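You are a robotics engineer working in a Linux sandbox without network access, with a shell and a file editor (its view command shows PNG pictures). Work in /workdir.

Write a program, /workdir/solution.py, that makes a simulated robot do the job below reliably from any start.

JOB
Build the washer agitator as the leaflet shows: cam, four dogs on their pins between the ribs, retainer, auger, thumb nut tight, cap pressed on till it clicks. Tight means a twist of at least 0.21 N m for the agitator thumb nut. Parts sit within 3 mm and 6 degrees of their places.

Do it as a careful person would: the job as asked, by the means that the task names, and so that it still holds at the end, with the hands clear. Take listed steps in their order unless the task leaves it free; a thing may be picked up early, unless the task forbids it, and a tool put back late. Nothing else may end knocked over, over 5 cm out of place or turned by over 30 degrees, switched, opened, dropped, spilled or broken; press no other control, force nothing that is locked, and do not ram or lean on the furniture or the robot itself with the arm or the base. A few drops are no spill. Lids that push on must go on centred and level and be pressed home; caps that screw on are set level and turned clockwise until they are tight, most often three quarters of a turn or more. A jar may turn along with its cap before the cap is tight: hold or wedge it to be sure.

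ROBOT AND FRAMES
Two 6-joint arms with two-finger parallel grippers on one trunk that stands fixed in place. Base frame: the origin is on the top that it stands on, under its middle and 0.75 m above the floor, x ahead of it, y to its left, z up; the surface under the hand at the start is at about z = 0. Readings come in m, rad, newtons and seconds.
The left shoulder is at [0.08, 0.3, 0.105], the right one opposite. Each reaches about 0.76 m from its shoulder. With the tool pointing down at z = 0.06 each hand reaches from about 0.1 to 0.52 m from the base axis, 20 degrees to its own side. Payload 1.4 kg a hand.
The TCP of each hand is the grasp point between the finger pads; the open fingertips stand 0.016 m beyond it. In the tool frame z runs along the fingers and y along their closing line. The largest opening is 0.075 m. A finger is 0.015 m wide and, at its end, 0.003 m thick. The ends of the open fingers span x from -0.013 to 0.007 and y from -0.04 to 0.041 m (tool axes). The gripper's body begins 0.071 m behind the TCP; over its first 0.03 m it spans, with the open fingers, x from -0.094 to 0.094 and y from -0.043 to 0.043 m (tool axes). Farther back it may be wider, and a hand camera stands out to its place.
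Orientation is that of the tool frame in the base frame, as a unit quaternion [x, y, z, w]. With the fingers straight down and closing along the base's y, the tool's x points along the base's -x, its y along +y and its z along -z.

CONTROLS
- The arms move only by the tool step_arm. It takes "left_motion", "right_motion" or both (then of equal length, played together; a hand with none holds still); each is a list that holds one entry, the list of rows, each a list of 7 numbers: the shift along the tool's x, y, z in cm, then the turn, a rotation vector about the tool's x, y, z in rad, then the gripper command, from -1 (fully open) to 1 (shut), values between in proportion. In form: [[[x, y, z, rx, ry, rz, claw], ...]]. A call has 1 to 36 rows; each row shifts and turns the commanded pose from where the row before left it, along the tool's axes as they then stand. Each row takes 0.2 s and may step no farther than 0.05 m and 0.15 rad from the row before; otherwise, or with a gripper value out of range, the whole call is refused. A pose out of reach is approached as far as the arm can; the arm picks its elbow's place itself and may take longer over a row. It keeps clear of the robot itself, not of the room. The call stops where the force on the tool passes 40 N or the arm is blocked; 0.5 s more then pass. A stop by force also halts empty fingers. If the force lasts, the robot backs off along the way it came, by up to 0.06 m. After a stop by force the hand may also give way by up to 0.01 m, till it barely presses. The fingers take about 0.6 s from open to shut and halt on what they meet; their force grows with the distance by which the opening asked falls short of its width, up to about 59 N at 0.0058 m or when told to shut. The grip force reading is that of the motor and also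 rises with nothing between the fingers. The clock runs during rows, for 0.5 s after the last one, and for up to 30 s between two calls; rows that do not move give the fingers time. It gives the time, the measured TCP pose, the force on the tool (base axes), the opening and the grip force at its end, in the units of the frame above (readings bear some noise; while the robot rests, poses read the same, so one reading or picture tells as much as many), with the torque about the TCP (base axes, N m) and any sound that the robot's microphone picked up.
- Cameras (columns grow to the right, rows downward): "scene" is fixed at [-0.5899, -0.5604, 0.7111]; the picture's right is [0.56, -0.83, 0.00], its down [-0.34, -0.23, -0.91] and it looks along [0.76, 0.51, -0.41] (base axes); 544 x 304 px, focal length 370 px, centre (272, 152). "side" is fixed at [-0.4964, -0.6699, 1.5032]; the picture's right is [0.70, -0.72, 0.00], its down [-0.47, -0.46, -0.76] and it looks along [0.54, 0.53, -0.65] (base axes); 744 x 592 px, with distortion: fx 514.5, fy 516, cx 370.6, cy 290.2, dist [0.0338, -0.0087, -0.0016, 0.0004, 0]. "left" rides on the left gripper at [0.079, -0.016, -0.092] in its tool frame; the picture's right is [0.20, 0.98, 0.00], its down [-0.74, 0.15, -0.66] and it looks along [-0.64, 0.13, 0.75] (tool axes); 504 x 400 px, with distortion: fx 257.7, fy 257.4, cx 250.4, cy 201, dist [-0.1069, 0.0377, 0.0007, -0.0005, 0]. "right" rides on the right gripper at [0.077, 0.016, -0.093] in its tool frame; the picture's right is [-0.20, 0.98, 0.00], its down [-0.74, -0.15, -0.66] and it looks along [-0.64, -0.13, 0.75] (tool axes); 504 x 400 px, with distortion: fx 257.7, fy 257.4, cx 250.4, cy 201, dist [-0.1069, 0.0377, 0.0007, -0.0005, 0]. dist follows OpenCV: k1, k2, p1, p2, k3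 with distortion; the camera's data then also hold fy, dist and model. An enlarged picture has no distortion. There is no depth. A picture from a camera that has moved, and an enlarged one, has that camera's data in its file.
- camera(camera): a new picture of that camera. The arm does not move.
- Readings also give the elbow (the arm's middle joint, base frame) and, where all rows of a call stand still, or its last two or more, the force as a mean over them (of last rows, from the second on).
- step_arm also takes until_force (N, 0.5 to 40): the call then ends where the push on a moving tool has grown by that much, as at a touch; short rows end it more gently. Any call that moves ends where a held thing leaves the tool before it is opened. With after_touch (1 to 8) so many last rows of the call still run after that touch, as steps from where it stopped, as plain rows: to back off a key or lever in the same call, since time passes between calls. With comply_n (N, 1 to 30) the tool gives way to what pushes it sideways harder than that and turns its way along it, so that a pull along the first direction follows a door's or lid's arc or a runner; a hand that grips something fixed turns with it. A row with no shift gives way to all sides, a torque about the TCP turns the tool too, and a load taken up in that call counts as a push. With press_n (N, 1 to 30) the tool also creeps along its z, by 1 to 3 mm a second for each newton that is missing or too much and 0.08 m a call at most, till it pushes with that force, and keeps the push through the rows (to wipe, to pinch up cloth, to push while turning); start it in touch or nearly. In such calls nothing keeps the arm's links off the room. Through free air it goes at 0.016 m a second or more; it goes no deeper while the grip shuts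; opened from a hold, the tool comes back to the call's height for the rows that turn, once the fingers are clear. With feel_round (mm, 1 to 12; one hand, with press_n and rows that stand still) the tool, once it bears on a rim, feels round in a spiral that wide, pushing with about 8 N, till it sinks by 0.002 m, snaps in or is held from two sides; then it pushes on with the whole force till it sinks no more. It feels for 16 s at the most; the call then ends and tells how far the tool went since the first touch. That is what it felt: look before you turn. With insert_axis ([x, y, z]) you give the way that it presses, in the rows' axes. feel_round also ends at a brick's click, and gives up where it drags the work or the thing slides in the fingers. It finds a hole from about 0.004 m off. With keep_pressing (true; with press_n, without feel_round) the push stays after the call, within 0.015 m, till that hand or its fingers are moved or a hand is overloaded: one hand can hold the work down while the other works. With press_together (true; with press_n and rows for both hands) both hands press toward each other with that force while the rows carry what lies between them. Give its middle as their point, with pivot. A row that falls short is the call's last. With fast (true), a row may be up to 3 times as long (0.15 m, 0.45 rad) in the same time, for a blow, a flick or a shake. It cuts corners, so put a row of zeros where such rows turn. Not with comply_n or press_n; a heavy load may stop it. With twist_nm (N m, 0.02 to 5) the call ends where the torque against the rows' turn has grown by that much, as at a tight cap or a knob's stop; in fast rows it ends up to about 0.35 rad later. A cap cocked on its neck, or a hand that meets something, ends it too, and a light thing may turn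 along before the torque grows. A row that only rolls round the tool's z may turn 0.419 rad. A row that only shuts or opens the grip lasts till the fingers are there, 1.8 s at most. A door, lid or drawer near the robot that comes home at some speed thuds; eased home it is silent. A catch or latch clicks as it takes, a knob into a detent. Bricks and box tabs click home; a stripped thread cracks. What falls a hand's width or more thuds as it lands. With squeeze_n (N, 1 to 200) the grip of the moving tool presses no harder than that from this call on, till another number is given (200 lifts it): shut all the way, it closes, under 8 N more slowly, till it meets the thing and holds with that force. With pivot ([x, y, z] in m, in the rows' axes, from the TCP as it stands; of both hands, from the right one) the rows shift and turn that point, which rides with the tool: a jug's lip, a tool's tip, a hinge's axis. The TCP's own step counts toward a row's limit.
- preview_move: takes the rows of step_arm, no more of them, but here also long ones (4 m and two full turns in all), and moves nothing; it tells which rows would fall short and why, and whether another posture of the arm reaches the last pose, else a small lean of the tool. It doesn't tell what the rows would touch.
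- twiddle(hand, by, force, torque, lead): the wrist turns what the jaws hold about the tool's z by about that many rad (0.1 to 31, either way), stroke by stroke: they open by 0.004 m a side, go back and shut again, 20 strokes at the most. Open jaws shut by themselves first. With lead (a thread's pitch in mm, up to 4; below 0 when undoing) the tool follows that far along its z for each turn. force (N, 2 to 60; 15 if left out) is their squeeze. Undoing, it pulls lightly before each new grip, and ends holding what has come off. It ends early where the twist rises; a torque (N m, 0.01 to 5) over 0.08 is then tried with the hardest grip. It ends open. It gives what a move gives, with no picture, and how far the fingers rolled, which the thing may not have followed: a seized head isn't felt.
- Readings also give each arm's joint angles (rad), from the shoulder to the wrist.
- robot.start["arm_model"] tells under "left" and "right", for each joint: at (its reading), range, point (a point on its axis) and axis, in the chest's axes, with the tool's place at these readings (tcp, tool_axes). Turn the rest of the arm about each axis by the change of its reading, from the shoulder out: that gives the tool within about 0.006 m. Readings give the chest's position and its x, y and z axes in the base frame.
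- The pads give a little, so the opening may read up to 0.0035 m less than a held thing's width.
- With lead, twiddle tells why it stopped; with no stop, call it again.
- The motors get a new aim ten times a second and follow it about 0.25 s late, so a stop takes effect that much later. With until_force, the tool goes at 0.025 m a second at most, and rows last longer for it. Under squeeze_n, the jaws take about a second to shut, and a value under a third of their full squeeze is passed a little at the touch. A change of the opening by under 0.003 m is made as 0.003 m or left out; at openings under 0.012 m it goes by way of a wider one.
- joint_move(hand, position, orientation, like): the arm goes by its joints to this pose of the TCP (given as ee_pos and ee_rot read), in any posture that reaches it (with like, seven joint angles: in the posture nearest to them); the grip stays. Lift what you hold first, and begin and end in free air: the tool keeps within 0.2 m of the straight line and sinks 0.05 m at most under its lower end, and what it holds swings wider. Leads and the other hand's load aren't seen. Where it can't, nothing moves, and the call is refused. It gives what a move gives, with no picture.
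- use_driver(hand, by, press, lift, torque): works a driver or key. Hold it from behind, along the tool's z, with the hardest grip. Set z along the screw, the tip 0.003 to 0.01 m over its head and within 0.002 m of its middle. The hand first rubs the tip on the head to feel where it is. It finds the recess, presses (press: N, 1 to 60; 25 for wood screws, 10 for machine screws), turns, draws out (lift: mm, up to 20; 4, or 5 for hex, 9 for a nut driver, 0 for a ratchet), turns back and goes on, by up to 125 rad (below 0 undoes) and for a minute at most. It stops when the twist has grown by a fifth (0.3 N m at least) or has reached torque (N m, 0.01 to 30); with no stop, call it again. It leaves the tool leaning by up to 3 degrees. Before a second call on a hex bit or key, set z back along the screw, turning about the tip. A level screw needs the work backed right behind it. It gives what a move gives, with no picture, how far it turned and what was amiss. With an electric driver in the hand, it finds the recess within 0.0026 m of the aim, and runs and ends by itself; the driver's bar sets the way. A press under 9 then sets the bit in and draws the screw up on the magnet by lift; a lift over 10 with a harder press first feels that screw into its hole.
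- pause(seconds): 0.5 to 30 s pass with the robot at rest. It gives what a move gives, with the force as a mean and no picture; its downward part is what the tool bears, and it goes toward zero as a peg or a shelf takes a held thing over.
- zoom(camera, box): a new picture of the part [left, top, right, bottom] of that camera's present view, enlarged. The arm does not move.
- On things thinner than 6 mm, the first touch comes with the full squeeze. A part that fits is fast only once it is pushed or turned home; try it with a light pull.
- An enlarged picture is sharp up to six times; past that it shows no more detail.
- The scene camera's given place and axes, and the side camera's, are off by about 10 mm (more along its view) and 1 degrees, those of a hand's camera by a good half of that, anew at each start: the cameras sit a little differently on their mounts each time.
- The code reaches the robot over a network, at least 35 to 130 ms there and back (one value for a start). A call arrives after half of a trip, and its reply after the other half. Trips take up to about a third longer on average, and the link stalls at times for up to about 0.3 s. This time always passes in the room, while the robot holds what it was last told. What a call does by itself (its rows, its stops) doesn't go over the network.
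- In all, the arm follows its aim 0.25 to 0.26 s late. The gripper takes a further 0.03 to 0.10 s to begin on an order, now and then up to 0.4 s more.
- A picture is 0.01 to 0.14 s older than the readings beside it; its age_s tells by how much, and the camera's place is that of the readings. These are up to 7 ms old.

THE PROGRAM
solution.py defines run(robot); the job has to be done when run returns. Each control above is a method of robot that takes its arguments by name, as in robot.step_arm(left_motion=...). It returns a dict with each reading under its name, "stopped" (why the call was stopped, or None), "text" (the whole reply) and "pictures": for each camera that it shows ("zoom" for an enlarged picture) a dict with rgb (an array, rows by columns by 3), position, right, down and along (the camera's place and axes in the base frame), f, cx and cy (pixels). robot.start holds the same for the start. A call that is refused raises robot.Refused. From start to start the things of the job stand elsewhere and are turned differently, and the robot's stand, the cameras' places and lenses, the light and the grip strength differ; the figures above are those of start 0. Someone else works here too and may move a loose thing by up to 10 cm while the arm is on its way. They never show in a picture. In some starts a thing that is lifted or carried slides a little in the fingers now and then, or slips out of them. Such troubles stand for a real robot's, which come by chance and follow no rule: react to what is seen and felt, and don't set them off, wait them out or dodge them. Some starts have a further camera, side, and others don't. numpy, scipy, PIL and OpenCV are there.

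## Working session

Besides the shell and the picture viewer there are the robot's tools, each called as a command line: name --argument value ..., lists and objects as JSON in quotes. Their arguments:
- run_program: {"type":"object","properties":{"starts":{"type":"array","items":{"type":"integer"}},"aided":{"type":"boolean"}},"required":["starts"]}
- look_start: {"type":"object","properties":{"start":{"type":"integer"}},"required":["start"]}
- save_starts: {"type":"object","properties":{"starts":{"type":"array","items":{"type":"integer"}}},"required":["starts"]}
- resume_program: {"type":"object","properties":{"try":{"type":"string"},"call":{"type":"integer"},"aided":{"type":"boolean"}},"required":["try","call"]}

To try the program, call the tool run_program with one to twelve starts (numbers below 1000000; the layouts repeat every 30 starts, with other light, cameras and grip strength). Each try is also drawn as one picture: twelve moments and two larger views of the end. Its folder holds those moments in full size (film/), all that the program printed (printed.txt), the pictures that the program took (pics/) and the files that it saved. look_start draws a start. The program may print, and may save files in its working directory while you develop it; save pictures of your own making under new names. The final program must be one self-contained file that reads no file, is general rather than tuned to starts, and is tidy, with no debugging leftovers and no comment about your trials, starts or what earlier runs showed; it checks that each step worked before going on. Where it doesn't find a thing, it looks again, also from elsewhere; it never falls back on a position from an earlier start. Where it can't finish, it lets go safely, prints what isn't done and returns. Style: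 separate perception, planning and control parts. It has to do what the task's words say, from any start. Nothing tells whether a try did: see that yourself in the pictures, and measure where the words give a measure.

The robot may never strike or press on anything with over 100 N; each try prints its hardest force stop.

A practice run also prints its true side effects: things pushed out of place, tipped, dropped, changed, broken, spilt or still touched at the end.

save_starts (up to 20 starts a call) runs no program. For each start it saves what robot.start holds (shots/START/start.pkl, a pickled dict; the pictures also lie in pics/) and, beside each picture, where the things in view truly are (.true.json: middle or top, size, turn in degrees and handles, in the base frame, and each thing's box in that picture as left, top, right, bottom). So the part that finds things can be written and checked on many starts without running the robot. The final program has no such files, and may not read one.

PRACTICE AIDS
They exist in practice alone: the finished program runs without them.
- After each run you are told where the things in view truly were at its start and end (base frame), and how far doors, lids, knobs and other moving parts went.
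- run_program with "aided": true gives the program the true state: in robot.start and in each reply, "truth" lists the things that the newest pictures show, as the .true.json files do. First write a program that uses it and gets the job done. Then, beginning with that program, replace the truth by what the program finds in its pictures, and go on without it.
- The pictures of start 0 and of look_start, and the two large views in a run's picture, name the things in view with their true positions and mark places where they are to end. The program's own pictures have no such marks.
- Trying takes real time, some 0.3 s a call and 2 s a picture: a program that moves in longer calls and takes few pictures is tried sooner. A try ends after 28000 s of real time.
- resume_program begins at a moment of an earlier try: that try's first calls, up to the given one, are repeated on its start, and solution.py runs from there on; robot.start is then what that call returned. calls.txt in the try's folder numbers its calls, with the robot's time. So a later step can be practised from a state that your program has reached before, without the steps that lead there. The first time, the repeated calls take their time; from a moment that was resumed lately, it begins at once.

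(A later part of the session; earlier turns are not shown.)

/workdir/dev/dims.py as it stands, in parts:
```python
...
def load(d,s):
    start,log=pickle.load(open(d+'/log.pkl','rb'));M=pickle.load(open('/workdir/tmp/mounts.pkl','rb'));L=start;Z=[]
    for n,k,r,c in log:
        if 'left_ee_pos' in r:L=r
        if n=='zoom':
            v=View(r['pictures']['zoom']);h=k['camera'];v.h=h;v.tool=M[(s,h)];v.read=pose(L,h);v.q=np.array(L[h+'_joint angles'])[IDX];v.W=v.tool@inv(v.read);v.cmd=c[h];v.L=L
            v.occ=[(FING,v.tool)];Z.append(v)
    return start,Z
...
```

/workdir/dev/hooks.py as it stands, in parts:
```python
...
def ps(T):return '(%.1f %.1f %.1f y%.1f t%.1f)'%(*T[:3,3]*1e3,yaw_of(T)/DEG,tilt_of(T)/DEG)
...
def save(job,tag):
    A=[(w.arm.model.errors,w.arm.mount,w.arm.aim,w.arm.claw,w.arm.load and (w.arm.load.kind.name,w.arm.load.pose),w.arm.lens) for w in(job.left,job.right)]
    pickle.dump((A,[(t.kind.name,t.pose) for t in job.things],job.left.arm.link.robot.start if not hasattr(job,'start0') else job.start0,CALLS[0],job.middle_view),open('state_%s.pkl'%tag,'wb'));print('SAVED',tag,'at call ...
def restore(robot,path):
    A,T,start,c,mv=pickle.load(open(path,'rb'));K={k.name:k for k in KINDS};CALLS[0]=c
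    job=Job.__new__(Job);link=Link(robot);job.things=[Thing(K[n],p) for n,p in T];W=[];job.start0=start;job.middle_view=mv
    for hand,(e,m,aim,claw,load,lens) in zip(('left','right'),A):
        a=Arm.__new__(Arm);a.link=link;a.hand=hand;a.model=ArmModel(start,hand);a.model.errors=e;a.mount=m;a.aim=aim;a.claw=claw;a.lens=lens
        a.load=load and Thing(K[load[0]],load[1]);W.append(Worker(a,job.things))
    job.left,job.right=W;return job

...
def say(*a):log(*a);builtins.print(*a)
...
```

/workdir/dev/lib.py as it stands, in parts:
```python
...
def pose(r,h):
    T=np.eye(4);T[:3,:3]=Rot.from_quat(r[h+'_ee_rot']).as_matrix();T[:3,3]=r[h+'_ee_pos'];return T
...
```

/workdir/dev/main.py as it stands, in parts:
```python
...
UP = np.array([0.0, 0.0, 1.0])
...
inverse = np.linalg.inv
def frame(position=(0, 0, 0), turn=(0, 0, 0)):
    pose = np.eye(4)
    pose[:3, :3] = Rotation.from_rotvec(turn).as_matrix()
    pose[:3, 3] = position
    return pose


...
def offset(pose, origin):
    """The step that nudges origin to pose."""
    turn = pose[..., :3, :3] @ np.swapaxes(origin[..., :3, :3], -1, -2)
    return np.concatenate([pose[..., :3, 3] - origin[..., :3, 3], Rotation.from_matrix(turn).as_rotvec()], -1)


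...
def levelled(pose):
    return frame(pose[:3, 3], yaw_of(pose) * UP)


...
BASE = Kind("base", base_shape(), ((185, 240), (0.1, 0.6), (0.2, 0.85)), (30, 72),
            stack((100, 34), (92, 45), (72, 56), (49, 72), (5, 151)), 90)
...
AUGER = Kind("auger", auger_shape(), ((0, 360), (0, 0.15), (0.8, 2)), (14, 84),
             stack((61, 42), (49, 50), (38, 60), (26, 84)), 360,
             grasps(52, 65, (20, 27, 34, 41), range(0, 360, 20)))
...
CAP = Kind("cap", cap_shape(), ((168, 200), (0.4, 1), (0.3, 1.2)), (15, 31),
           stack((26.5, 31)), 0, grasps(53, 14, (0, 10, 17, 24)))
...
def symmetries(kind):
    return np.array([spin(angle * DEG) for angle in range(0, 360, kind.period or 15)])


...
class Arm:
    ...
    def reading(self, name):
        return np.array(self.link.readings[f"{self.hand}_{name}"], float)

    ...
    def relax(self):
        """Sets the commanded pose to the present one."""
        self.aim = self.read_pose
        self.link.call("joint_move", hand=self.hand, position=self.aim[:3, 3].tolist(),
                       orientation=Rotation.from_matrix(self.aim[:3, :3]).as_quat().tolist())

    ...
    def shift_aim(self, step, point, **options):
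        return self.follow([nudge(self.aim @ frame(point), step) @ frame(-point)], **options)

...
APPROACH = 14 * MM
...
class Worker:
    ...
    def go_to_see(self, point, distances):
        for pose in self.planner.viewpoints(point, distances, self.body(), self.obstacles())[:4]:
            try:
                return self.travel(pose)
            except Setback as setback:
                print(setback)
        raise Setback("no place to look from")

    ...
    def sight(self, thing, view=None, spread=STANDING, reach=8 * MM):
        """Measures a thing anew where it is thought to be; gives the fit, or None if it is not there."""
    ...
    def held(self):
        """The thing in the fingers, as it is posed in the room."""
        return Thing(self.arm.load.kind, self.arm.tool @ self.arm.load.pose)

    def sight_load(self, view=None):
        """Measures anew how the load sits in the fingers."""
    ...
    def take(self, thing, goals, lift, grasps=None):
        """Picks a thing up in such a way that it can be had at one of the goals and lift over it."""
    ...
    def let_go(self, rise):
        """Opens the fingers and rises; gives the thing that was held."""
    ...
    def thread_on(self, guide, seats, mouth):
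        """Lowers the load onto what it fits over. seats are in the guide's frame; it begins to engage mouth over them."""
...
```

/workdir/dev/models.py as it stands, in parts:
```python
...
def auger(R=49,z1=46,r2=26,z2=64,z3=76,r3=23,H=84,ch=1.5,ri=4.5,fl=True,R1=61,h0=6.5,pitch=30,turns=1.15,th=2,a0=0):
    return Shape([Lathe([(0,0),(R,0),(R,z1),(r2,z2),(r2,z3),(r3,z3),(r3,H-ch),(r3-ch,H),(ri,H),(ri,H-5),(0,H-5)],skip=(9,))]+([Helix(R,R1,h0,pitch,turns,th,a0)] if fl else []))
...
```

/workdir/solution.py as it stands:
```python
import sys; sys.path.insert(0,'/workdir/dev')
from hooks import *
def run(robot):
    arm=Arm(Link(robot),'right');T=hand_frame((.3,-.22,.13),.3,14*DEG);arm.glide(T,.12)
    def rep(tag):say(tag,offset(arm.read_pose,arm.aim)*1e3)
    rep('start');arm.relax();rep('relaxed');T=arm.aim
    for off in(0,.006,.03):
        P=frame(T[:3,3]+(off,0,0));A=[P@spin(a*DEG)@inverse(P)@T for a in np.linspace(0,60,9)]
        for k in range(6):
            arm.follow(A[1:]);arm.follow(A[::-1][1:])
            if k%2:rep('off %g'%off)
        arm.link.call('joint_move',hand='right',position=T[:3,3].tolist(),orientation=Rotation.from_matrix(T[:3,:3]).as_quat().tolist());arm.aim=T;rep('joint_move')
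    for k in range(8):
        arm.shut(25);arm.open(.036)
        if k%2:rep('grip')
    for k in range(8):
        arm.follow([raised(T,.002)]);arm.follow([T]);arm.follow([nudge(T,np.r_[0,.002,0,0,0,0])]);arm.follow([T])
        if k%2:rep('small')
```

```bash
cd /workdir; cat src/50_planning.py src/60_control.py
```

```text
# ======================================================================================
# Planning
# ======================================================================================

FAR_EDGE = 0.44  # the hands avoid the back of the table, where the leaflet and other tall things stand
MAST = (0, 0, 0.06, 0, 1)  # a cylinder: x, y, radius, bottom, top
JOINT_ROOM = 0.03
JOINT_SWEEP = (1, 1, 1, 0.6, 0.6, 0.4)  # how far each joint moves the hand, in proportion
HOVER = 35 * MM
GAPE = 15 * MM  # how much wider than a part the fingers open to take it,
RELEASE = 8 * MM  # and to let it go


def symmetries(kind):
    return np.array([spin(angle * DEG) for angle in range(0, 360, kind.period or 15)])


def cylinders(things):
    rows = [MAST]
    for thing in things:
        for x, y, radius, bottom, top in np.array(thing.kind.bulk) * MM:
            low, high = apply(thing.pose, [(x, y, bottom), (x, y, top)])
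            lean = radius * np.sin(tilt_of(thing.pose))
            rows.append((*(low + high)[:2] / 2, radius + norm((high - low)[:2]) / 2,
                         min(low[2], high[2]) - lean, max(low[2], high[2]) + lean))
    return np.array(rows)


def skin(kind):
    """Points over a part's surface."""
    rings = []
    for x, y, radius, bottom, top in np.array(kind.bulk) * MM:
        rings += [ring(r, bottom, 6 + int(r / 0.0015)) + (x, y, 0) for r in np.arange(radius, 0, -0.012)]
        rings.append(ring(radius, top, 6 + int(radius / 0.0015)) + (x, y, 0))
    return np.vstack(rings)


def hand_points(opening, lens):
    """Points over the fingers, the palm, the wrist and the camera, in the tool's frame."""
    heights, backs, thicknesses = np.array(FINGER_SECTIONS[::-1]).T
    finger = [(x, y, z) for z in np.linspace(16, -57, 9) for y in (0, np.interp(z, heights, thicknesses))
              for x in np.linspace(np.interp(z, heights, backs), 6, 2 + int((16 - z) / 9))]
    palm = grid(np.linspace(*PALM[0], 9), np.linspace(*PALM[1], 8), PALM[2][1:])
    wrist = [ring(34, z, 10) - (44, 0, 0) for z in (-90, -130, -170, -210)]
    camera = lens / MM + (9, 0, -9) + np.vstack([22 * unit(grid(*[(-1, 0, 1)] * 3)), [(-35, 0, -8), (-60, 0, -10)]])
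    return np.vstack([*both_fingers(finger, opening), palm, *wrist, camera]) * MM


def clearance(poses, points, obstacles):
    """For each pose, the least distance from the points that it carries to the obstacles."""
    placed = apply(poses, points).astype(np.float32)
    least = np.full(len(poses), 0.1)
    low, high = placed.min((0, 1)) - 0.03, placed.max((0, 1)) + 0.03
    for x, y, radius, bottom, top in obstacles:
        if low[0] - radius < x < high[0] + radius and low[1] - radius < y < high[1] + radius and top > low[2]:
            beside = np.hypot(placed[..., 0] - x, placed[..., 1] - y) - radius
            least = np.minimum(least, np.maximum(beside, np.abs(placed[..., 2] - (top + bottom) / 2)
                                                 - (top - bottom) / 2).min(1))
    return least


def joint_line(start, end):
    return np.linspace(start, end, 2 + int(np.abs((end - start) * JOINT_SWEEP).max() / 0.03))


def shortest_way(stops, is_free, budget=400):
    """Joint angles from the first stop to the second by way of others; lines are checked only when needed."""
    lengths = norm((stops[:, None] - stops) * JOINT_SWEEP) + 0.05
    ways, queue = {0: stops[:1]}, []

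    def leave(stop, cost):
        for other in range(len(stops)):
            so_far = cost + lengths[stop, other]
            heapq.heappush(queue, (so_far + 1.5 * lengths[other, 1], so_far, stop, other))

    leave(0, 0)
    while queue and budget and 1 not in ways:
        _, cost, last, stop = heapq.heappop(queue)
        if stop not in ways:
            budget -= 1
            line = joint_line(stops[last], stops[stop])
            if is_free(line):
                ways[stop] = np.vstack([ways[last], line[1:]])
                leave(stop, cost)
    return ways.get(1)


class Planner:
    """Chooses poses and ways for one arm."""

    def __init__(self, model, mount):
        self.model, self.mount = model, mount
        self.random = np.random.default_rng(0)

    def body(self, opening, load=None):
        points = hand_points(opening, self.mount[:3, 3])
        return points if load is None else np.vstack([points, apply(load.pose, skin(load.kind))])

    def merit(self, poses, body, obstacles, lift=0.0, least=2 * MM):
        """How good it is to have the hand at each pose and up to lift over it; -inf where it cannot be."""
        joints, room = self.model.solve(poses)
        if lift:
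            room = np.minimum(room, self.model.solve(raised(poses, lift))[1])
        merit = np.full(len(poses), -np.inf)
        ok = room > JOINT_ROOM
        if ok.any():
            clear = clearance(poses[ok], body, obstacles)
            if lift:
                clear = np.minimum(clear, clearance(raised(poses[ok], lift / 2), body, obstacles))
            placed = apply(poses[ok], body)
            bulky = placed[:, body[:, 2] < -0.05, 2].min(1) > 0.025
            beyond = np.maximum(placed[..., 0].max(1) - FAR_EDGE, 0)
            merit[ok] = np.where((clear > least) & bulky, np.minimum(room[ok] / 0.15, 1) + np.minimum(clear / 0.01, 1)
                                 - beyond / 0.02 - 0.1 * np.abs(joints[ok, 5]), -np.inf)
        return merit

    def viewpoints(self, point, distances, body, obstacles):
        """Poses from which the camera sees a point clear of the fingers, the best first."""
        sight = self.mount[:3, :3] @ unit(np.array([0, -0.27, 1]))
        azimuth = self.model.azimuth(point)
        poses = np.array([hand_frame(point, azimuth + heading * DEG, pitch * DEG) @ frame(-self.mount[:3, 3] - far * sight)
                          for heading, pitch, far in grid(range(-120, 121, 20), range(-10, 41, 10), distances)])
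        merit = self.merit(poses, body, obstacles, least=20 * MM) - 0.5 * norm(poses[:, :2, 2])
        merit[poses[:, 2, 3] < 0.06] = -np.inf
        return poses[np.argsort(-merit)[:np.isfinite(merit).sum()]]

    def transfer(self, thing, goals, lift, obstacles, grasps=None):
        """The grasp that best suits both taking a thing and having it at one of the goals (and lift over it).

        Gives the merit, the grasp, and the spin of the thing's own frame that goes with it.
        """
        best = (-np.inf, None, None)
        turns = symmetries(thing.kind)
        for grasp in thing.kind.grasps if grasps is None else grasps:
            there = self.merit(goals @ grasp.tool, self.body(grasp.width + RELEASE), obstacles, lift).max()
            if there > -np.inf:
                here = self.merit(thing.pose @ turns @ grasp.tool, self.body(grasp.width + GAPE), obstacles, HOVER)
                merit = here.max() + there - norm(grasp.tool[:2, 2])
                best = max(best, (merit, grasp, turns[here.argmax()]), key=lambda option: option[0])
        return best

    def route(self, start, goal, body, obstacles):
        """Joint angles along a short, free way to a pose."""
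        (end,), (room,) = self.model.solve(goal[None])
        if room < 0:
            raise Setback("a pose is out of reach")

        def clear(joints):
            poses = self.model.true_poses(joints)
            placed = apply(poses, body)
            return np.minimum.reduce([clearance(poses, body, obstacles), placed[..., 2].min(1) - 0.011,
                                      FAR_EDGE + 0.05 - placed[..., 0].max(1)])

        def free(joints):
            """The margin narrows toward an end that is itself close to something."""
            margin = (slack + 0.02 * norm(joints[:, None] - (start, end))).min(1)
            return clear(joints) > np.minimum(15 * MM, margin)

        slack = clear(np.array([start, end])) - 2 * MM
        if free(joint_line(start, end)).all():
            return joint_line(start, end)
        for scatter in (0.15, 0.3, 0.45):
            stops = start + np.clip(self.random.uniform(-0.2, 1.2, (250, 1)), 0, 1) * (end - start)
            stops += self.random.normal((0, -0.5, 0, 0, 0, 0), (1, 1, 1, 1, 0.5, 2), stops.shape) * scatter
            stops = np.clip(stops, *(self.model.limits + (0.05, -0.05)).T)
            way = shortest_way(np.vstack([start, end, stops[free(stops)]]),
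                               lambda line: free(line[::4]).all() and free(line).all())
            if way is not None:
                return way
        raise Setback("no free way for the arm")
# ======================================================================================
# Control
# ======================================================================================

class Link:
    """The robot and its latest readings."""

    def __init__(self, robot):
        self.robot, self.readings = robot, robot.start

    def call(self, control, **arguments):
        try:
            reply = getattr(self.robot, control)(**arguments)
        except self.robot.Refused as refusal:
            raise Setback(f"{control} was refused: {refusal}") from refusal
        if "left_ee_pos" in reply:
            self.readings = reply
        return reply


class Arm:
    """One arm with its hand and camera. Poses given to it and by it are true ones, not readings."""

    def __init__(self, link, hand):
        self.link, self.hand = link, hand
        self.model = ArmModel(link.robot.start, hand)
        self.aim = self.read_pose
        self.claw = -1.0
        self.load = None  # the Thing in the fingers, posed in the tool's frame
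        self.lens = self.link.call("camera", camera=hand)["pictures"][hand]
        axes = Rotation.from_matrix(np.transpose([self.lens[axis] for axis in ("right", "down", "along")]))
        self.given_mount = inverse(self.read_pose) @ frame(self.lens["position"], axes.as_rotvec())
        self.mount = camera_mount([self.lens], self.given_mount)

    def reading(self, name):
        return np.array(self.link.readings[f"{self.hand}_{name}"], float)

    @property
    def read_pose(self):
        return frame(self.reading("ee_pos"), Rotation.from_quat(self.reading("ee_rot")).as_rotvec())

    @property
    def joints(self):
        return self.reading("joint angles")[JOINTS]

    @property
    def opening(self):
        return float(self.reading("opening"))

    @property
    def tool(self):
        return self.model.corrected(self.joints[None], self.read_pose)[0]

    def look(self, point=None, radius=None):
        """A view from the hand's camera: all of it, or enlarged round a point."""
        camera, covers = self.tool @ self.mount, [(hand_cover(self.opening), self.tool)]
        if point is None:
            return View(self.link.call("camera", camera=self.hand)["pictures"][self.hand], camera, covers)
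        whole = View(self.lens, camera)
        half = whole.size / 2 * np.clip(radius / whole.pixel_size(point) / (whole.size[1] / 2), 1 / 5, 1)
        middle = np.clip(whole.pixels(point), half, whole.size - half)
        reply = self.link.call("zoom", camera=self.hand, box=np.r_[middle - half, middle + half].tolist())
        return View(reply["pictures"]["zoom"], camera, covers)

    def follow(self, aims, **options):
        """Leads the commanded pose through these readings, one row each; tells why it stopped, if it did."""
        stops = [self.aim]
        for aim in aims:
            start, step = stops[-1], offset(aim, stops[-1])
            count = 1 + int(max(norm(step[:3]) / 0.048, norm(step[3:]) / 0.145))
            stops += [nudge(start, step * (i + 1) / count) for i in range(count)]
        stops = np.array(stops)
        steps = offset(inverse(stops[:-1]) @ stops[1:], np.eye(4)) * (100, 100, 100, 1, 1, 1)
        rows = np.c_[steps, np.full(len(steps), self.claw)].tolist()
        for first in range(0, len(rows), 36):
            reply = self.link.call("step_arm", **{f"{self.hand}_motion": [rows[first:first + 36]]}, **options)
            self.aim = stops[min(first + 36, len(rows))]
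            lag = offset(self.aim, self.read_pose)
            if reply["stopped"]:
                self.aim = self.read_pose
                return reply["stopped"]
            if not options and (norm(lag[:3]) > 20 * MM or norm(lag[3:]) > 5 * DEG):
                self.relax()
                return "it fell short of its aim"
        return None

    def relax(self):
        """Sets the commanded pose to the present one."""
        self.aim = self.read_pose
        self.link.call("joint_move", hand=self.hand, position=self.aim[:3, 3].tolist(),
                       orientation=Rotation.from_matrix(self.aim[:3, :3]).as_quat().tolist())

    def drive(self, path, speed):
        """Moves along rows of joint angles, easing in and out."""
        poses = self.model.read_poses(path)
        steps = offset(poses[1:], poses[:-1])
        rows = np.r_[0, np.cumsum(np.maximum(norm(steps[:, :3]) / (0.2 * speed), norm(steps[:, 3:]) / 0.11) + 1e-9)]
        ticks = np.linspace(0, 1, 2 + int(1.3 * rows[-1]))[1:]
        at = rows[-1] * (ticks - 0.25 * np.sin(2 * np.pi * ticks) / (2 * np.pi))
        stopped = self.follow(self.model.read_poses(np.transpose([np.interp(at, rows, joint) for joint in path.T])))
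        if stopped:
            raise Setback(f"the {self.hand} arm was stopped: {stopped}")

    def glide(self, goal, speed=0.06):
        """Moves the tool in a straight line."""
        start = self.tool
        joints, room = self.model.solve(np.array([nudge(start, share * offset(goal, start))
                                                  for share in np.linspace(0, 1, 8)]))
        if room[1:].min() < -0.02:
            raise Setback("a pose is out of reach")
        self.drive(joints, speed)

    def miss(self, goal, point):
        """The step from the tool's pose to the goal, the shift being that of a point in the tool's frame."""
        return offset(goal @ frame(point), self.tool @ frame(point))

    def shift_aim(self, step, point, **options):
        return self.follow([nudge(self.aim @ frame(point), step) @ frame(-point)], **options)

    def settle(self, goal, point=np.zeros(3), within=0.7 * MM):
        """Works off what the soft joints leave of the way to a goal."""
        for _ in range(10):
            miss = self.miss(goal, point)
            if norm(miss[:3] * (1, 1, 0.6)) < within and norm(miss[3:]) < 1 * DEG:
                return
            miss[:3] *= min(1, 5 * MM / norm(miss[:3]))
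            if self.shift_aim(miss * (0.8, 0.8, 0.8, 0.5, 0.5, 0.5), point):
                raise Setback(f"the {self.hand} arm was stopped")

    def lower(self, goal, point, stride):
        """Steps down the vertical through a goal till the hand is held up; gives its height over the goal."""
        heights = []
        while True:
            miss = self.miss(goal, point)
            heights.append(-miss[2])
            if heights[-1] < -4 * MM or len(heights) > 3 and heights[-4] - heights[-1] < 2.5 * MM:
                return heights[-1]
            step = miss * (0.5, 0.5, 0, 0.3, 0.3, 0.3) - np.r_[stride(heights[-1]) * UP, 0, 0, 0]
            if self.shift_aim(step, point):
                raise Setback(f"the {self.hand} arm was stopped")

    def open(self, opening):
        self.claw = float(np.clip(1 - 2 * opening / FULL_OPENING, -1, 1))
        self.follow([self.aim] * 2)

    def shut(self, squeeze):
        self.claw = 1.0
        self.follow([self.aim] * 3, squeeze_n=squeeze)
```

```bash
cd /workdir; cat src/70_skills.py src/80_job.py
```

```text
# ======================================================================================
# Skills of one arm
# ======================================================================================

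BOARD = 8 * MM  # the height of the parts boards' floors
KINDS = [BASE, AUGER, CAM, RETAINER, CAP, DOG, NUT]  # in the order of their size
ROUGH = np.r_[[15 * MM] * 3, [4 * DEG] * 2, 10 * DEG]  # doubts about poses: before the arm is calibrated,
STANDING = np.r_[5 * MM, 5 * MM, 3 * MM, 0.6 * DEG, 0.6 * DEG, 10 * DEG]  # of a thing that stands upright,
HELD = np.r_[3 * MM, 1 * MM, 3 * MM, 2 * DEG, 5 * DEG, 5 * DEG]  # and of one in the fingers, in the tool's axes
SQUEEZE = 25
APPROACH = 14 * MM
TABLE = ((0, 360), (0, 0.2), (0.6, 2))  # its colour


def extent(kind):
    """The middle of a kind's shape and the radius of a ball round it."""
    points = skin(kind)
    middle = (points.min(0) + points.max(0)) / 2
    return middle, norm(points - middle).max()


class Worker:
    """Looks for things, takes them and puts them down with one arm. The list of things is shared."""

    def __init__(self, arm, things):
        self.arm, self.things = arm, things
        self.planner = Planner(arm.model, arm.mount)
        self.side = 1 if arm.hand == "left" else -1
        self.unfound = []  # kinds whose things may be anywhere

    # ---- getting about

    def others(self, *spared):
        return [thing for thing in self.things if thing not in spared]

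    def obstacles(self, *spared):
        unknown = [(0, 0, 1, 0, skin(kind)[:, 2].max() + BOARD / 2) for kind in KINDS if self.missing(kind)]
        return np.vstack([cylinders(self.others(*spared)), *unknown])

    def body(self):
        return self.planner.body(self.arm.opening, self.arm.load)

    def travel(self, goal):
        path = self.planner.route(self.arm.joints, goal, self.body(), self.obstacles())
        self.arm.drive(path, 0.12 if self.arm.load else 0.18)

    def park(self):
        self.travel(hand_frame((0.27, 0.36 * self.side, 0.2), 0, 14 * DEG))

    def go_to_see(self, point, distances):
        for pose in self.planner.viewpoints(point, distances, self.body(), self.obstacles())[:4]:
            try:
                return self.travel(pose)
            except Setback as setback:
                print(setback)
        raise Setback("no place to look from")

    # ---- looking

    def missing(self, kind):
        held = self.arm.load is not None and self.arm.load.kind is kind
        return kind.count - held - sum(thing.kind is kind for thing in self.things)

    def close_up(self, *things, border=8 * MM):
        """An enlarged view of some things."""
        balls = [(apply(thing.pose, extent(thing.kind)[0]), extent(thing.kind)[1]) for thing in things]
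        middle = np.mean([centre for centre, _ in balls], 0)
        return self.arm.look(middle, max(norm(centre - middle) + radius for centre, radius in balls) + border)

    def sight(self, thing, view=None, spread=STANDING, reach=8 * MM):
        """Measures a thing anew where it is thought to be; gives the fit, or None if it is not there."""
        view = (view or self.close_up(thing, border=reach)).behind(self.others(thing))
        turns = [angle * DEG * UP for angle in ((0, -8, 8) if thing.kind.period else (0,))]
        fit = track(view, thing.kind.shape, levelled(thing.pose), spread, reach, turns)
        if fit.score < GOOD_FIT:
            return None
        thing.pose = fit.pose
        return fit

    def is_new(self, thing):
        """Whether a thing stands apart from all known ones."""
        middle = apply(thing.pose, extent(thing.kind)[0])
        return all(norm(middle[:2] - (x, y)) > radius + 10 * MM for x, y, radius, _, _ in cylinders(self.things))

    def search(self, kinds, near, spread=STANDING, floors=(0, BOARD)):
        """Looks over the table, starting near a place, till none of these kinds is missing."""
        places = grid((0.17, 0.28, 0.39), self.side * np.array((-0.05, 0.1, 0.25, 0.4, 0.55)), (0,))
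        for place in [np.r_[near[:2], 0], *sorted(places, key=lambda place: norm(place[:2] - near[:2]))]:
            if not any(self.missing(kind) for kind in kinds):
                break
            try:
                self.go_to_see(place, (0.26, 0.3, 0.34, 0.38))
            except Setback:
                continue
            view = self.arm.look()
            for kind in filter(self.missing, kinds):
                for fit in detect(view.behind(self.things), kind, floors, spread):
                    thing = Thing(kind, fit.pose)
                    if self.missing(kind) and self.is_new(thing) and self.sight(thing, spread=spread):
                        self.things.append(thing)
        return [thing for thing in self.things if thing.kind in kinds]

    def calibrate(self, kind, near, floor):
        """Learns the errors of the joints from views of one thing in very different postures."""
        arm, postures, landmark = self.arm, [], None
        for _ in range(14):
            if landmark is None:
                found = self.search([kind], near, ROUGH, floor + np.arange(-20, 21, 8) * MM)
                if not found:
                    raise Setback(f"the {kind.name} was not found")
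                landmark = found[0]
            elif len(postures) == 7:
                return
            else:
                middle, radius = extent(kind)
                poses = self.planner.viewpoints(apply(landmark.pose, middle), 0.14 + radius + np.array((0, 0.04, 0.08)),
                                                self.body(), self.obstacles())
                joints = arm.model.solve(poses)[0]
                novelty = norm((joints[:, None] - np.array(postures)) * (2, 1, 1, 2, 2, 0.7)).min(1)
                self.travel(poses[novelty.argmax()])
            fit = self.sight(landmark, spread=ROUGH, reach=25 * MM if len(postures) < 3 else 12 * MM)
            if fit is None:
                near = landmark.pose[:3, 3]
                self.things.remove(landmark)
                landmark = None
                continue
            postures.append(arm.joints)
            axes = np.kron(np.eye(2), arm.tool[:3, :3])
            landmark.pose = frame((*fit.pose[:2, 3], floor), yaw_of(fit.pose) * UP)
            arm.model.learn(arm.joints, arm.read_pose,
                            Fit(inverse(arm.tool) @ fit.pose, fit.score, axes.T @ fit.information @ axes), landmark)
        raise Setback(f"the {arm.hand} arm could not be calibrated")

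    # ---- taking and putting down

    def held(self):
        """The thing in the fingers, as it is posed in the room."""
        return Thing(self.arm.load.kind, self.arm.tool @ self.arm.load.pose)

    def sight_load(self, view=None):
        """Measures anew how the load sits in the fingers."""
        load = self.arm.load
        view = (view or self.close_up(self.held())).behind(self.things).seen_from(self.arm.tool)
        fit = track(view, load.kind.shape, load.pose, HELD, 6 * MM, [(0, angle * DEG, 0) for angle in (0, -8, 8)])
        if fit.score < GOOD_FIT:
            raise Setback(f"the {load.kind.name} is not in the fingers as it should be")
        load.pose = fit.pose

    def take(self, thing, goals, lift, grasps=None):
        """Picks a thing up in such a way that it can be had at one of the goals and lift over it."""
        arm = self.arm
        for _ in range(3):
            _, grasp, turn = self.planner.transfer(thing, goals, lift, self.obstacles(thing), grasps)
            if grasp is None:
                raise Setback(f"no grasp suits the {thing.kind.name}")
            planned = thing.pose = thing.pose @ turn
            arm.open(grasp.width + GAPE)
            self.travel(raised(planned @ grasp.tool, HOVER))
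            if not self.sight(thing, reach=12 * MM):
                self.things.remove(thing)
                raise Setback(f"the {thing.kind.name} is no longer where it was")
            if apart(thing.pose, planned) < 8 * MM:
                break
        goal = levelled(thing.pose) @ grasp.tool
        arm.glide(raised(goal, 15 * MM))
        arm.settle(raised(goal, 15 * MM), within=1.5 * MM)
        arm.glide(goal)
        arm.settle(goal, within=1 * MM)
        arm.shut(SQUEEZE)
        self.things.remove(thing)
        arm.load = Thing(thing.kind, inverse(arm.tool) @ thing.pose)
        arm.load.pose[1, 3] = inverse(grasp.tool)[1, 3]
        arm.glide(raised(arm.tool, HOVER))
        self.sight_load()

    def best_goal(self, goals, lift):
        """The one of these poses for the load that suits the hand best."""
        tools = goals @ inverse(self.arm.load.pose)
        merit = self.planner.merit(tools, self.planner.body(self.arm.opening + RELEASE), self.obstacles(), lift, least=0)
        if merit.max() == -np.inf:
            raise Setback(f"the {self.arm.load.kind.name} cannot be brought to its place as it is held")
        return goals[merit.argmax()]

    def let_go(self, rise):
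        """Opens the fingers and rises; gives the thing that was held."""
        thing, arm = self.held(), self.arm
        arm.open(arm.opening + RELEASE)
        arm.load = None
        self.things.append(thing)
        arm.glide(raised(arm.tool, rise))
        return thing

    def put_down(self, goals):
        arm = self.arm
        goal = self.best_goal(goals, HOVER)
        self.travel(raised(goal, HOVER) @ inverse(arm.load.pose))
        self.sight_load()
        tool = goal @ inverse(arm.load.pose)
        arm.glide(raised(tool, 6 * MM))
        arm.lower(tool, arm.load.pose[:3, 3], lambda height: 2.5 * MM)
        arm.glide(arm.tool)
        return self.let_go(HOVER)

    def thread_on(self, guide, seats, mouth):
        """Lowers the load onto what it fits over. seats are in the guide's frame; it begins to engage mouth over them."""
        arm = self.arm
        seat = inverse(levelled(guide.pose)) @ self.best_goal(levelled(guide.pose) @ seats, mouth + APPROACH)

        def tool_at(height):
            return raised(levelled(guide.pose) @ seat, height) @ inverse(arm.load.pose)

        self.travel(tool_at(mouth + APPROACH))
        for height in (mouth + APPROACH, mouth + 4 * MM):
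            arm.glide(tool_at(height))
            arm.settle(tool_at(height), arm.load.pose[:3, 3], 1.5 * MM)
            view = self.close_up(self.held(), guide)
            self.sight_load(view)
            if not self.sight(guide, view.behind([self.held()])):
                raise Setback(f"the {guide.kind.name} is not where it was")
        arm.settle(tool_at(mouth + 3 * MM), arm.load.pose[:3, 3])
        return arm.lower(tool_at(0), arm.load.pose[:3, 3], lambda height: 2.5 * MM)


# ======================================================================================
# The job
# ======================================================================================

class Job:
    def __init__(self, robot):
        link = Link(robot)
        self.things = []
        self.left, self.right = (Worker(Arm(link, hand), self.things) for hand in ("left", "right"))

    def get_ready(self):
        for worker in (self.right, self.left):
            shoulder = worker.arm.model.points[0]
            place = shoulder + 0.24 * unit((worker.arm.tool[:3, 3] - shoulder) * (1, 1, 0))
            worker.arm.glide(hand_frame((*place[:2], 0.205), worker.arm.model.azimuth(place), 16 * DEG), 0.12)
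        self.right.calibrate(BASE, np.array((0.25, -0.14)), 0)
        self.right.search([AUGER, CAP, NUT], np.array((0.32, -0.44)))
        self.right.park()
        self.left.calibrate(CAM, np.array((0.27, 0.28)), BOARD)
        self.left.search([RETAINER, DOG], np.array((0.33, 0.25)))
        self.left.go_to_see(np.array((0.23, 0.05, 0)), (0.3, 0.34, 0.38))
        self.middle_view = self.left.arm.look()

    def free_spot(self):
        """A bare place on the table, in easy reach of both hands."""
        spots = grid(np.arange(0.15, 0.37, 0.01), np.arange(-0.04, 0.13, 0.01), (0,))
        merit = -np.maximum(*(norm(spots[:, :2] - worker.arm.model.points[0, :2]) for worker in (self.left, self.right)))
        merit += np.minimum(clearance(np.array([frame(spot) for spot in spots]), np.array([10 * MM * UP]),
                                      cylinders(self.things)), 0.08) * 3
        for radius in (15, 30, 45, 55):
            bare = self.middle_view.share_of_colour(TABLE, spots[:, None] + ring(radius * MM, 0, 24))
            merit -= 2 * (1 - bare)
        return spots[merit.argmax()]

    def ferry(self, thing, seats, lift):
        """The left hand sets a thing down where, and turned as, the right can take it on to its seat."""
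        left, right = self.left, self.right
        spot = self.free_spot()
        poses = np.array([frame(spot, angle * DEG * UP) for angle in range(0, 360, 15)])
        if thing.kind is DOG:
            merits = np.array([right.planner.transfer(Thing(DOG, pose), seats, lift, right.obstacles(thing))[0]
                               for pose in poses])
            poses = poses[merits > merits.max() - 0.25]
        right.park()
        left.take(thing, poses, HOVER)
        thing = left.put_down(poses)
        left.park()
        return thing
```

```bash
cd /workdir; ls runs/; ls runs/020_start0; tail -30 runs/020_start0/calls.txt | cut -c1-220; tail -40 runs/020_start0/log.txt | cut -c1-220; ls runs/020_start0/*.py
```

```text
003_start0
004_start0
005_start0
006_start0
007_start0
008_start0
008_start7
009_start0
010_start0
010_start21
011_start0
012_start0
013_start0
014_start0
015_start0
016_start0
017_start0
018_start0
019_start0
020_start0
021_start0
calls.txt
film
film.png
fits
log.txt
pics
printed.txt
solution.py
state_nutb0.pkl
state_nutb1.pkl
state_nutb2.pkl
state_nutb3.pkl
state_nutb4.pkl
state_nutb5.pkl
state_nutb6.pkl
state_nutb7.pkl
state_nutb8.pkl
state_nutb9.pkl
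state_nutsnug.pkl
876 1120.6 s step_arm
877 1121.4 s step_arm
878 1122.1 s step_arm
879 1122.3 s zoom
880 1123.2 s step_arm
881 1124.2 s step_arm
882 1128.0 s step_arm
883 1128.8 s step_arm
884 1130.1 s step_arm
885 1130.9 s step_arm
886 1131.6 s step_arm
887 1132.4 s step_arm
888 1133.2 s step_arm
889 1133.9 s step_arm
890 1134.7 s step_arm
891 1135.4 s step_arm
892 1136.2 s step_arm
893 1137.0 s step_arm
894 1137.7 s step_arm
895 1138.5 s step_arm
896 1139.2 s step_arm
897 1140.1 s step_arm
898 1140.8 s step_arm
899 1140.9 s zoom
900 1141.8 s step_arm
901 1143.0 s step_arm
902 1146.8 s step_arm
903 1147.5 s step_arm
904 1148.3 s step_arm
905 1149.7 s step_arm
right joints allow a turn about the tool's z of: [2.967, -1.396]
chest position: [0.0001, -0.0001, 0.1049]
chest axes: [[1.0, 0.0, 0.0], [0.0, 1.0, 0.0], [0.0, 0.0, 1.0]]
stopped in row 3 (right hand): the torque grew by the amount asked; the commanded pose is now the measured one
c865 creep 19 a 16.9 [ 0.5  0.7 -1.4] lag [  1.3   4.4   2.9   8.3 -16.4  38. ] F [1.3 4.2 3.1] T [-12.  -7.  11.] op 26.9
c866 creep 23 a 19.7 [ 0.7  0.7 -1.4] lag [  1.5   4.4   2.9  10.2 -14.5  58.1] F [1.  2.1 3.6] T [-10.   6.  33.] op 26.9
c867 creep 27 a 23.9 [ 0.9  1.  -1.3] lag [  1.8   4.6   3.   14.1 -11.3  54.2] F [3.9 1.7 2.9] T [-8.  7. 43.] op 27.0
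c868 creep 31 a 27.7 [ 1.1  1.2 -1.3] lag [  2.    4.7   2.9  19.3 -14.1  59. ] F [3.  1.1 3.9] T [-3.  5. 42.] op 27.0
c869 creep 35 a 31.9 [ 1.1  2.2 -1.3] lag [  1.9   5.6   2.9  23.6 -14.4  54. ] F [ 0.7  0.9 -0.1] T [-6. -8. 44.] op 27.0
c870 creep 39 a 36.7 [ 1.5  3.1 -1.2] lag [  2.3   6.4   2.9  26.3 -13.5  39.7] F [3.1 1.8 1.4] T [-4.  7. 24.] op 26.7
c871 creep 43 a 40.4 [ 2.2  4.  -1. ] lag [  3.1   7.2   3.1  28.6 -12.5  45.6] F [2.  0.1 2.3] T [ 3. 14. 30.] op 26.7
c872 creep 47 a 44.2 [ 3.1  4.4 -1. ] lag [  3.9   7.6   3.1  30.  -17.   48.3] F [3.5 2.  4.4] T [ 1. 10. 38.] op 26.9
c873 creep 51 a 48.4 [ 2.6  4.1 -1. ] lag [  3.4   7.3   3.1  28.2 -13.9  45.3] F [3.2 0.7 3.9] T [ 8. -7. 31.] op 27.2
c874 creep 55 a 52.7 [ 2.4  3.5 -1.2] lag [  3.2   6.7   2.9  27.9 -12.6  41.3] F [1.  0.1 2. ] T [ 1. -9. 18.] op 27.2
c875 creep 59 a 56.9 [ 2.2  2.5 -1.3] lag [ 3.   5.7  2.8 27.3 -9.6 36.4] F [2.2 0.  1.3] T [-5.  1. 20.] op 27.2
c876 creep 63 a 61.6 [ 1.6  2.5 -1.2] lag [  2.4   5.8   3.   25.3 -11.5  25.4] F [2.8 1.9 3.8] T [10.  6. 21.] op 27.0
c877 creep 67 a 64.8 [ 1.7  1.8 -1.5] lag [ 2.6  5.1  2.7 24.6 -7.8 39.3] F [ 0.1  0.1 -0.2] T [12. -8. 26.] op 26.7
c878 creep 71 a 68.8 [ 1.7  2.1 -1.4] lag [ 2.5  5.2  2.8 27.9 -9.3 37.9] F [ 0.5 -1.6 -0.5] T [17.  2. 26.] op 26.7
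  #1 c879 base 0.51 (232.4 -99.0 -2.2 y14.6 t0.3) d [-0.8 -2.6 -0.3] [ 0.1 -0.3 -1.2] 0.2s
c879 x a 68.8 [ 1.7  2.1 -1.4] lag [ 2.5  5.2  2.8 27.9 -9.3 37.9] F [ 0.5 -1.6 -0.5] T [17.  2. 26.] op 26.7
c879 x a 68.8 [ 1.7  2.1 -1.4] lag [ 2.5  5.2  2.8 27.9 -9.3 37.9] F [ 0.5 -1.6 -0.5] T [17.  2. 26.] op 26.7
   c884 shut 26.7 mm 59 N
c885 creep 4 a 0.7 [ 0.2 -0.8 -1.3] lag [ 1.2  3.2  3.   5.1 -3.2 52.5] F [1.9 0.2 2.9] T [  2. -13.  37.] op 26.7
c886 creep 8 a 4.2 [-0.  -0.5 -1.5] lag [ 1.   3.3  2.8  7.5 -6.6 61.8] F [5.3 1.3 5. ] T [ 2. 35. 56.] op 26.7
c887 creep 12 a 7.3 [ 0.1 -0.7 -1.5] lag [ 1.2  3.2  2.9  7.2 -8.1 77.2] F [ 0.9 -0.7  1. ] T [  3. -19.  61.] op 26.7
c888 creep 16 a 11.0 [ 0.1 -0.7 -1.6] lag [ 1.2  3.2  2.8  7.1 -8.4 82.9] F [2.7 0.3 0.8] T [-1.  5. 66.] op 26.7
c889 creep 20 a 15.5 [ 0.3  0.2 -1.4] lag [ 1.3  4.   2.9 10.1 -9.7 74.2] F [2.  1.7 4.6] T [-6. 18. 51.] op 26.9
c890 creep 24 a 20.5 [ 0.5  1.2 -1.7] lag [ 1.5  4.9  2.6 11.  -7.2 57.3] F [2.8 2.4 5.2] T [ 0. 17. 44.] op 26.7
c891 creep 28 a 24.5 [ 0.9  2.3 -1.4] lag [ 2.   5.8  2.9 15.5 -4.4 55.9] F [0.9 1.5 2.2] T [ -4. -10.  30.] op 26.6
c892 creep 32 a 28.7 [ 1.5  2.9 -1.1] lag [  2.4   6.4   3.1  21.5 -10.8  53.4] F [3.8 3.1 2.9] T [ 1.  1. 38.] op 26.5
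c893 creep 36 a 31.7 [ 1.6  3.9 -1.3] lag [ 2.6  7.4  2.9 21.9 -8.9 69.9] F [ 3.4 -0.6  1.3] T [ 6. 13. 57.] op 26.3
c894 creep 40 a 35.3 [ 2.3  4.2 -1.3] lag [  3.3   7.6   2.9  18.  -13.5  76.9] F [2.9 0.4 1.5] T [ 3.  6. 59.] op 26.5
c895 creep 44 a 39.4 [ 2.5  3.6 -1.3] lag [  3.5   7.1   2.9  17.4 -13.2  75.2] F [2.8 0.8 2.9] T [ 1.  6. 53.] op 26.5
c896 creep 48 a 43.9 [ 2.4  3.  -1.2] lag [  3.3   6.4   3.   18.6 -14.3  66.5] F [ 2.5 -0.1  1.8] T [-3.  5. 47.] op 26.5
c897 creep 52 a 48.0 [ 3.1  3.3 -1.2] lag [  4.    6.7   3.   19.3 -16.3  64.9] F [1.4 0.7 0.3] T [-5. -1. 55.] op 26.3
c898 creep 56 a 51.1 [ 3.5  3.6 -1.2] lag [  4.3   6.9   3.   18.8 -20.5  81.1] F [3.  0.9 1.3] T [-7. -7. 65.] op 26.5
  #2 c899 base 0.40 (234.0 -99.8 -2.0 y14.0 t0.2) d [ 1.7 -0.8  0.2] [ 0.2 -0.1 -0.7] 0.1s
c899 x a 51.1 [ 3.5  3.6 -1.2] lag [  4.3   6.9   3.   18.8 -20.5  81.1] F [3.  0.9 1.3] T [-7. -7. 65.] op 26.5
c899 x a 51.1 [ 3.5  3.6 -1.2] lag [  4.3   6.9   3.   18.8 -20.5  81.1] F [3.  0.9 1.3] T [-7. -7. 65.] op 26.5
   c905 shut 26.5 mm 59 N
runs/020_start0/solution.py
```

View /workdir/start0/pics/000_side.png

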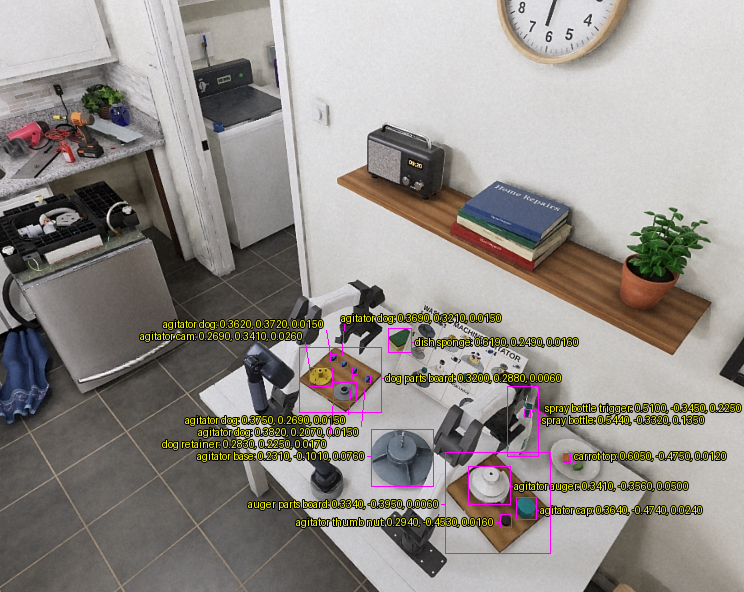

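```bash
cd /workdir; cat runs/020_start0/solution.py; cat runs/017_start0/solution.py;  cat runs/016_start0/solution.py; sed -n 858,870p runs/020_start0/calls.txt; ls tmp pics | head -100
```

```text
import sys; sys.path.insert(0,'/workdir/dev')
from hooks import *
def run(robot):
    job=restore(robot,'/workdir/runs/019_start0/state_nut8.pkl');R=job.right;arm=R.arm;get=lambda k:[t for t in job.things if t.kind is k]
    pt=arm.load.pose[:3,3];nut=levelled(R.held().pose);g=inverse(arm.load.pose);z0=nut[2,3];base=get(BASE)[0]
    tool=lambda a,z:raised(nut,z)@spin(-a*DEG)@g
    rp=lambda T:arm.model.read_poses(arm.model.solve(T[None])[0])[0]
    def step(a0,a1,z,n,dz=0,**k):
        return arm.follow([nudge(rp(tool(a,z)),lag+np.r_[0,0,dz,0,0,0]) for a in np.linspace(a0,a1,n+1)[1:]],**k)
    def rep(tag):
        T=R.held().pose;d=offset(T,nut);log('c%d'%CALLS[0],tag,'a %.1f'%(-d[5]/DEG),d[:3]*1e3,'lag',offset(arm.read_pose,arm.aim)*1e3,'F',arm.reading('force'),'T',arm.reading('torque')*100,'op %.1f'%(arm.opening*1e3));return -d[5]/DEG
    arm.open(.028+RELEASE);z=.003;arm.settle(tool(0,z),pt);lag=offset(arm.aim,rp(tool(0,z)))
    for s in range(14):
        arm.shut(25);rep('shut');save(job,'nutb%d'%s)
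        st=step(0,120,z,16,-.003,twist_nm=.15);a=rep('s%d %s'%(s,st))
        if st:break
        z-=.00125/3;arm.open(.028+RELEASE);step(120,0,z,16);rep('back');arm.settle(tool(0,z),pt)
    save(job,'nutsnug');log(arm.link.readings['text'])
    for rnd in range(2):
        for k in range(14):
            step(a,a+4,z,1,-.003);a+=4;rep('creep %.0f'%a)
            if a>125:break
        R.sight(base)
        step(rep('x'),rep('x'),z,1);arm.open(.028+RELEASE);step(a,0,z,16);arm.settle(tool(0,z),pt);arm.shut(59);a=0
import sys; sys.path.insert(0,'/workdir/dev')
from hooks import *
def run(robot):
    job=restore(robot,'/workdir/runs/016_start0/state_retainer.pkl');R=job.right;L=job.left;arm=R.arm;get=lambda k:[t for t in job.things if t.kind is k]
    base=get(BASE)[0];ret=get(RETAINER)[0]
    seats=frame((0,0,.056))@np.array([spin(a*DEG) for a in range(0,360,10)]);mouth=.151-.056
    R.take(get(AUGER)[0],levelled(base.pose)@seats,mouth+APPROACH);save(job,'augerheld')
    say('open',arm.opening,ps(arm.load.pose))
    keep=np.vstack([L.obstacles(),[(*base.pose[:2,3],.15,0,1)]])
    P=L.planner.viewpoints(base.pose[:3,3]+.11*UP,(.34,.38,.42),L.body(),keep);say(len(P),ps(P[0]))
    L.travel(P[0])
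    lb=Thing(BASE,base.pose.copy())
    def watch():
        a=R.held();shift=lb.pose@inverse(base.pose);a.pose=shift@a.pose
        v=L.close_up(lb,a,border=.01);cov=[Thing(t.kind,shift@t.pose) for t in job.things if t is not base]
        fb=track(v.behind(cov+[a]),BASE.shape,lb.pose,STANDING*2,.015);lb.pose=fb.pose
        fa=track(v.behind([]),AUGER.shape,fb.pose@inverse(base.pose)@R.held().pose,STANDING*2,.012)
        say('left sees',ps(inverse(fb.pose)@fa.pose),'levelled',ps(inverse(levelled(fb.pose))@fa.pose),'right thinks',ps(inverse(levelled(base.pose))@R.held().pose))
    goal=R.best_goal(levelled(base.pose)@seats,mouth+APPROACH);tool=lambda h:raised(goal,h)@inverse(arm.load.pose)
    R.travel(tool(mouth+APPROACH));R.sight_load();pt=arm.load.pose[:3,3]
    for h in(mouth+APPROACH,.07,.045,.025):
        arm.glide(tool(h));arm.settle(tool(h),pt);watch();arm.look()
    save(job,'augerover')
    say('height',arm.lower(tool(0),pt,lambda h:.0025));watch();save(job,'augerdown')
import sys; sys.path.insert(0,'/workdir/dev')
from hooks import *
def run(robot):
    job=restore(robot,'/workdir/runs/015_start0/state_dog2held.pkl');R=job.right;arm=R.arm;get=lambda k:[t for t in job.things if t.kind is k]
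    cam=get(CAM)[0];base=get(BASE)[0];free=[2,3];seated={1:get(DOG)[1],0:get(DOG)[2]};last=get(DOG)[0]
    def ride():
        for k,d in seated.items():d.pose=cam.pose@DOG_SEATS[k]
    def place(k):
        say('height',R.thread_on(cam,DOG_SEATS[[k]],.0155))
        dog=R.let_go(.04);R.sight(dog);R.sight(cam)
        say(k,ps(inverse(cam.pose@DOG_SEATS[k])@dog.pose));seated[k]=dog;ride();save(job,'dog%d'%k)
    ride();R.sight_load();place(2)
    az=arm.model.azimuth(cam.pose[:3,3])
    g=grasps(22,25,(0,))[0];tool=lambda a:frame(cam.pose[:3,3],(az+a*DEG)*UP)@g.tool
    arm.open(.022+GAPE);R.travel(raised(tool(-45),.03));R.sight(cam);ride()
    arm.glide(tool(-45));arm.settle(tool(-45));arm.shut(12)
    for a in range(-30,46,15):
        arm.glide(tool(a));say(a,arm.miss(tool(a),np.zeros(3))*1e3,arm.reading('force'),arm.reading('torque')*100)
    arm.open(.022+GAPE);arm.glide(raised(arm.tool,.03));cam.pose=cam.pose@spin(90*DEG);ride();R.sight(cam);ride();R.sight(base);save(job,'turned')
    seats=levelled(cam.pose)@DOG_SEATS[[3]]
    dog=job.ferry(last,seats,.015+APPROACH);R.take(dog,seats,.015+APPROACH);place(3)
    seats=frame((0,0,.0215))@symmetries(RETAINER);mouth=.079-.0215
    ret=job.ferry(get(RETAINER)[0],levelled(cam.pose)@seats,mouth+APPROACH);R.take(ret,levelled(cam.pose)@seats,mouth+APPROACH);save(job,'retheld')
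    say('height',R.thread_on(cam,seats,mouth));ret=R.let_go(.06);R.sight(ret);R.sight(cam);R.sight(base);save(job,'retainer')
858 1102.0 s step_arm
859 1105.8 s step_arm
860 1106.6 s step_arm
861 1107.3 s step_arm
862 1108.1 s step_arm
863 1109.8 s step_arm
864 1111.2 s step_arm
865 1111.9 s step_arm
866 1112.7 s step_arm
867 1113.5 s step_arm
868 1114.2 s step_arm
869 1115.1 s step_arm
870 1115.8 s step_arm
pics:

tmp:
Ts.pkl
a.png
b.png
mounts.pkl
obs.pkl
t.py
```

```bash
cd /workdir; cat > solution.py <<'E'
import sys; sys.path.insert(0,'/workdir/dev')
from hooks import *
def run(robot):
    job=restore(robot,'/workdir/runs/020_start0/state_nutsnug.pkl');R=job.right;arm=R.arm;get=lambda k:[t for t in job.things if t.kind is k]
    CALLS[0]=867;arm.relax()
    base=get(BASE)[0];auger=get(AUGER)[0]
    nut=R.let_go(.02);R.sight(nut);R.sight(auger);R.sight(base)
    R.go_to_see(auger.pose[:3,3]+.07*UP,(.16,.2));R.sight(nut);R.sight(auger);R.sight(base)
    seats=frame((0,0,.076))@symmetries(CAP);mouth=.026
    R.take(get(CAP)[0],levelled(auger.pose)@seats,mouth+APPROACH);save(job,'capheld')
    say('open',arm.opening,ps(arm.load.pose))
    say('height',R.thread_on(auger,seats,mouth));save(job,'capdown')
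    pt=arm.load.pose[:3,3]
    for k in range(16):
        st=arm.shift_aim(np.r_[0,0,-.002,0,0,0],pt)
        say(k,st,ps(inverse(auger.pose)@R.held().pose),arm.reading('force'),offset(arm.read_pose,arm.aim)[:3]*1e3,[k for k in arm.link.readings if not k.startswith(('left','right'))])
        if st:break
    R.sight_load()
    arm.relax();cap=R.let_go(.03);R.sight(cap);R.sight(auger);R.sight(base)
E
```

```text
(no output)
```

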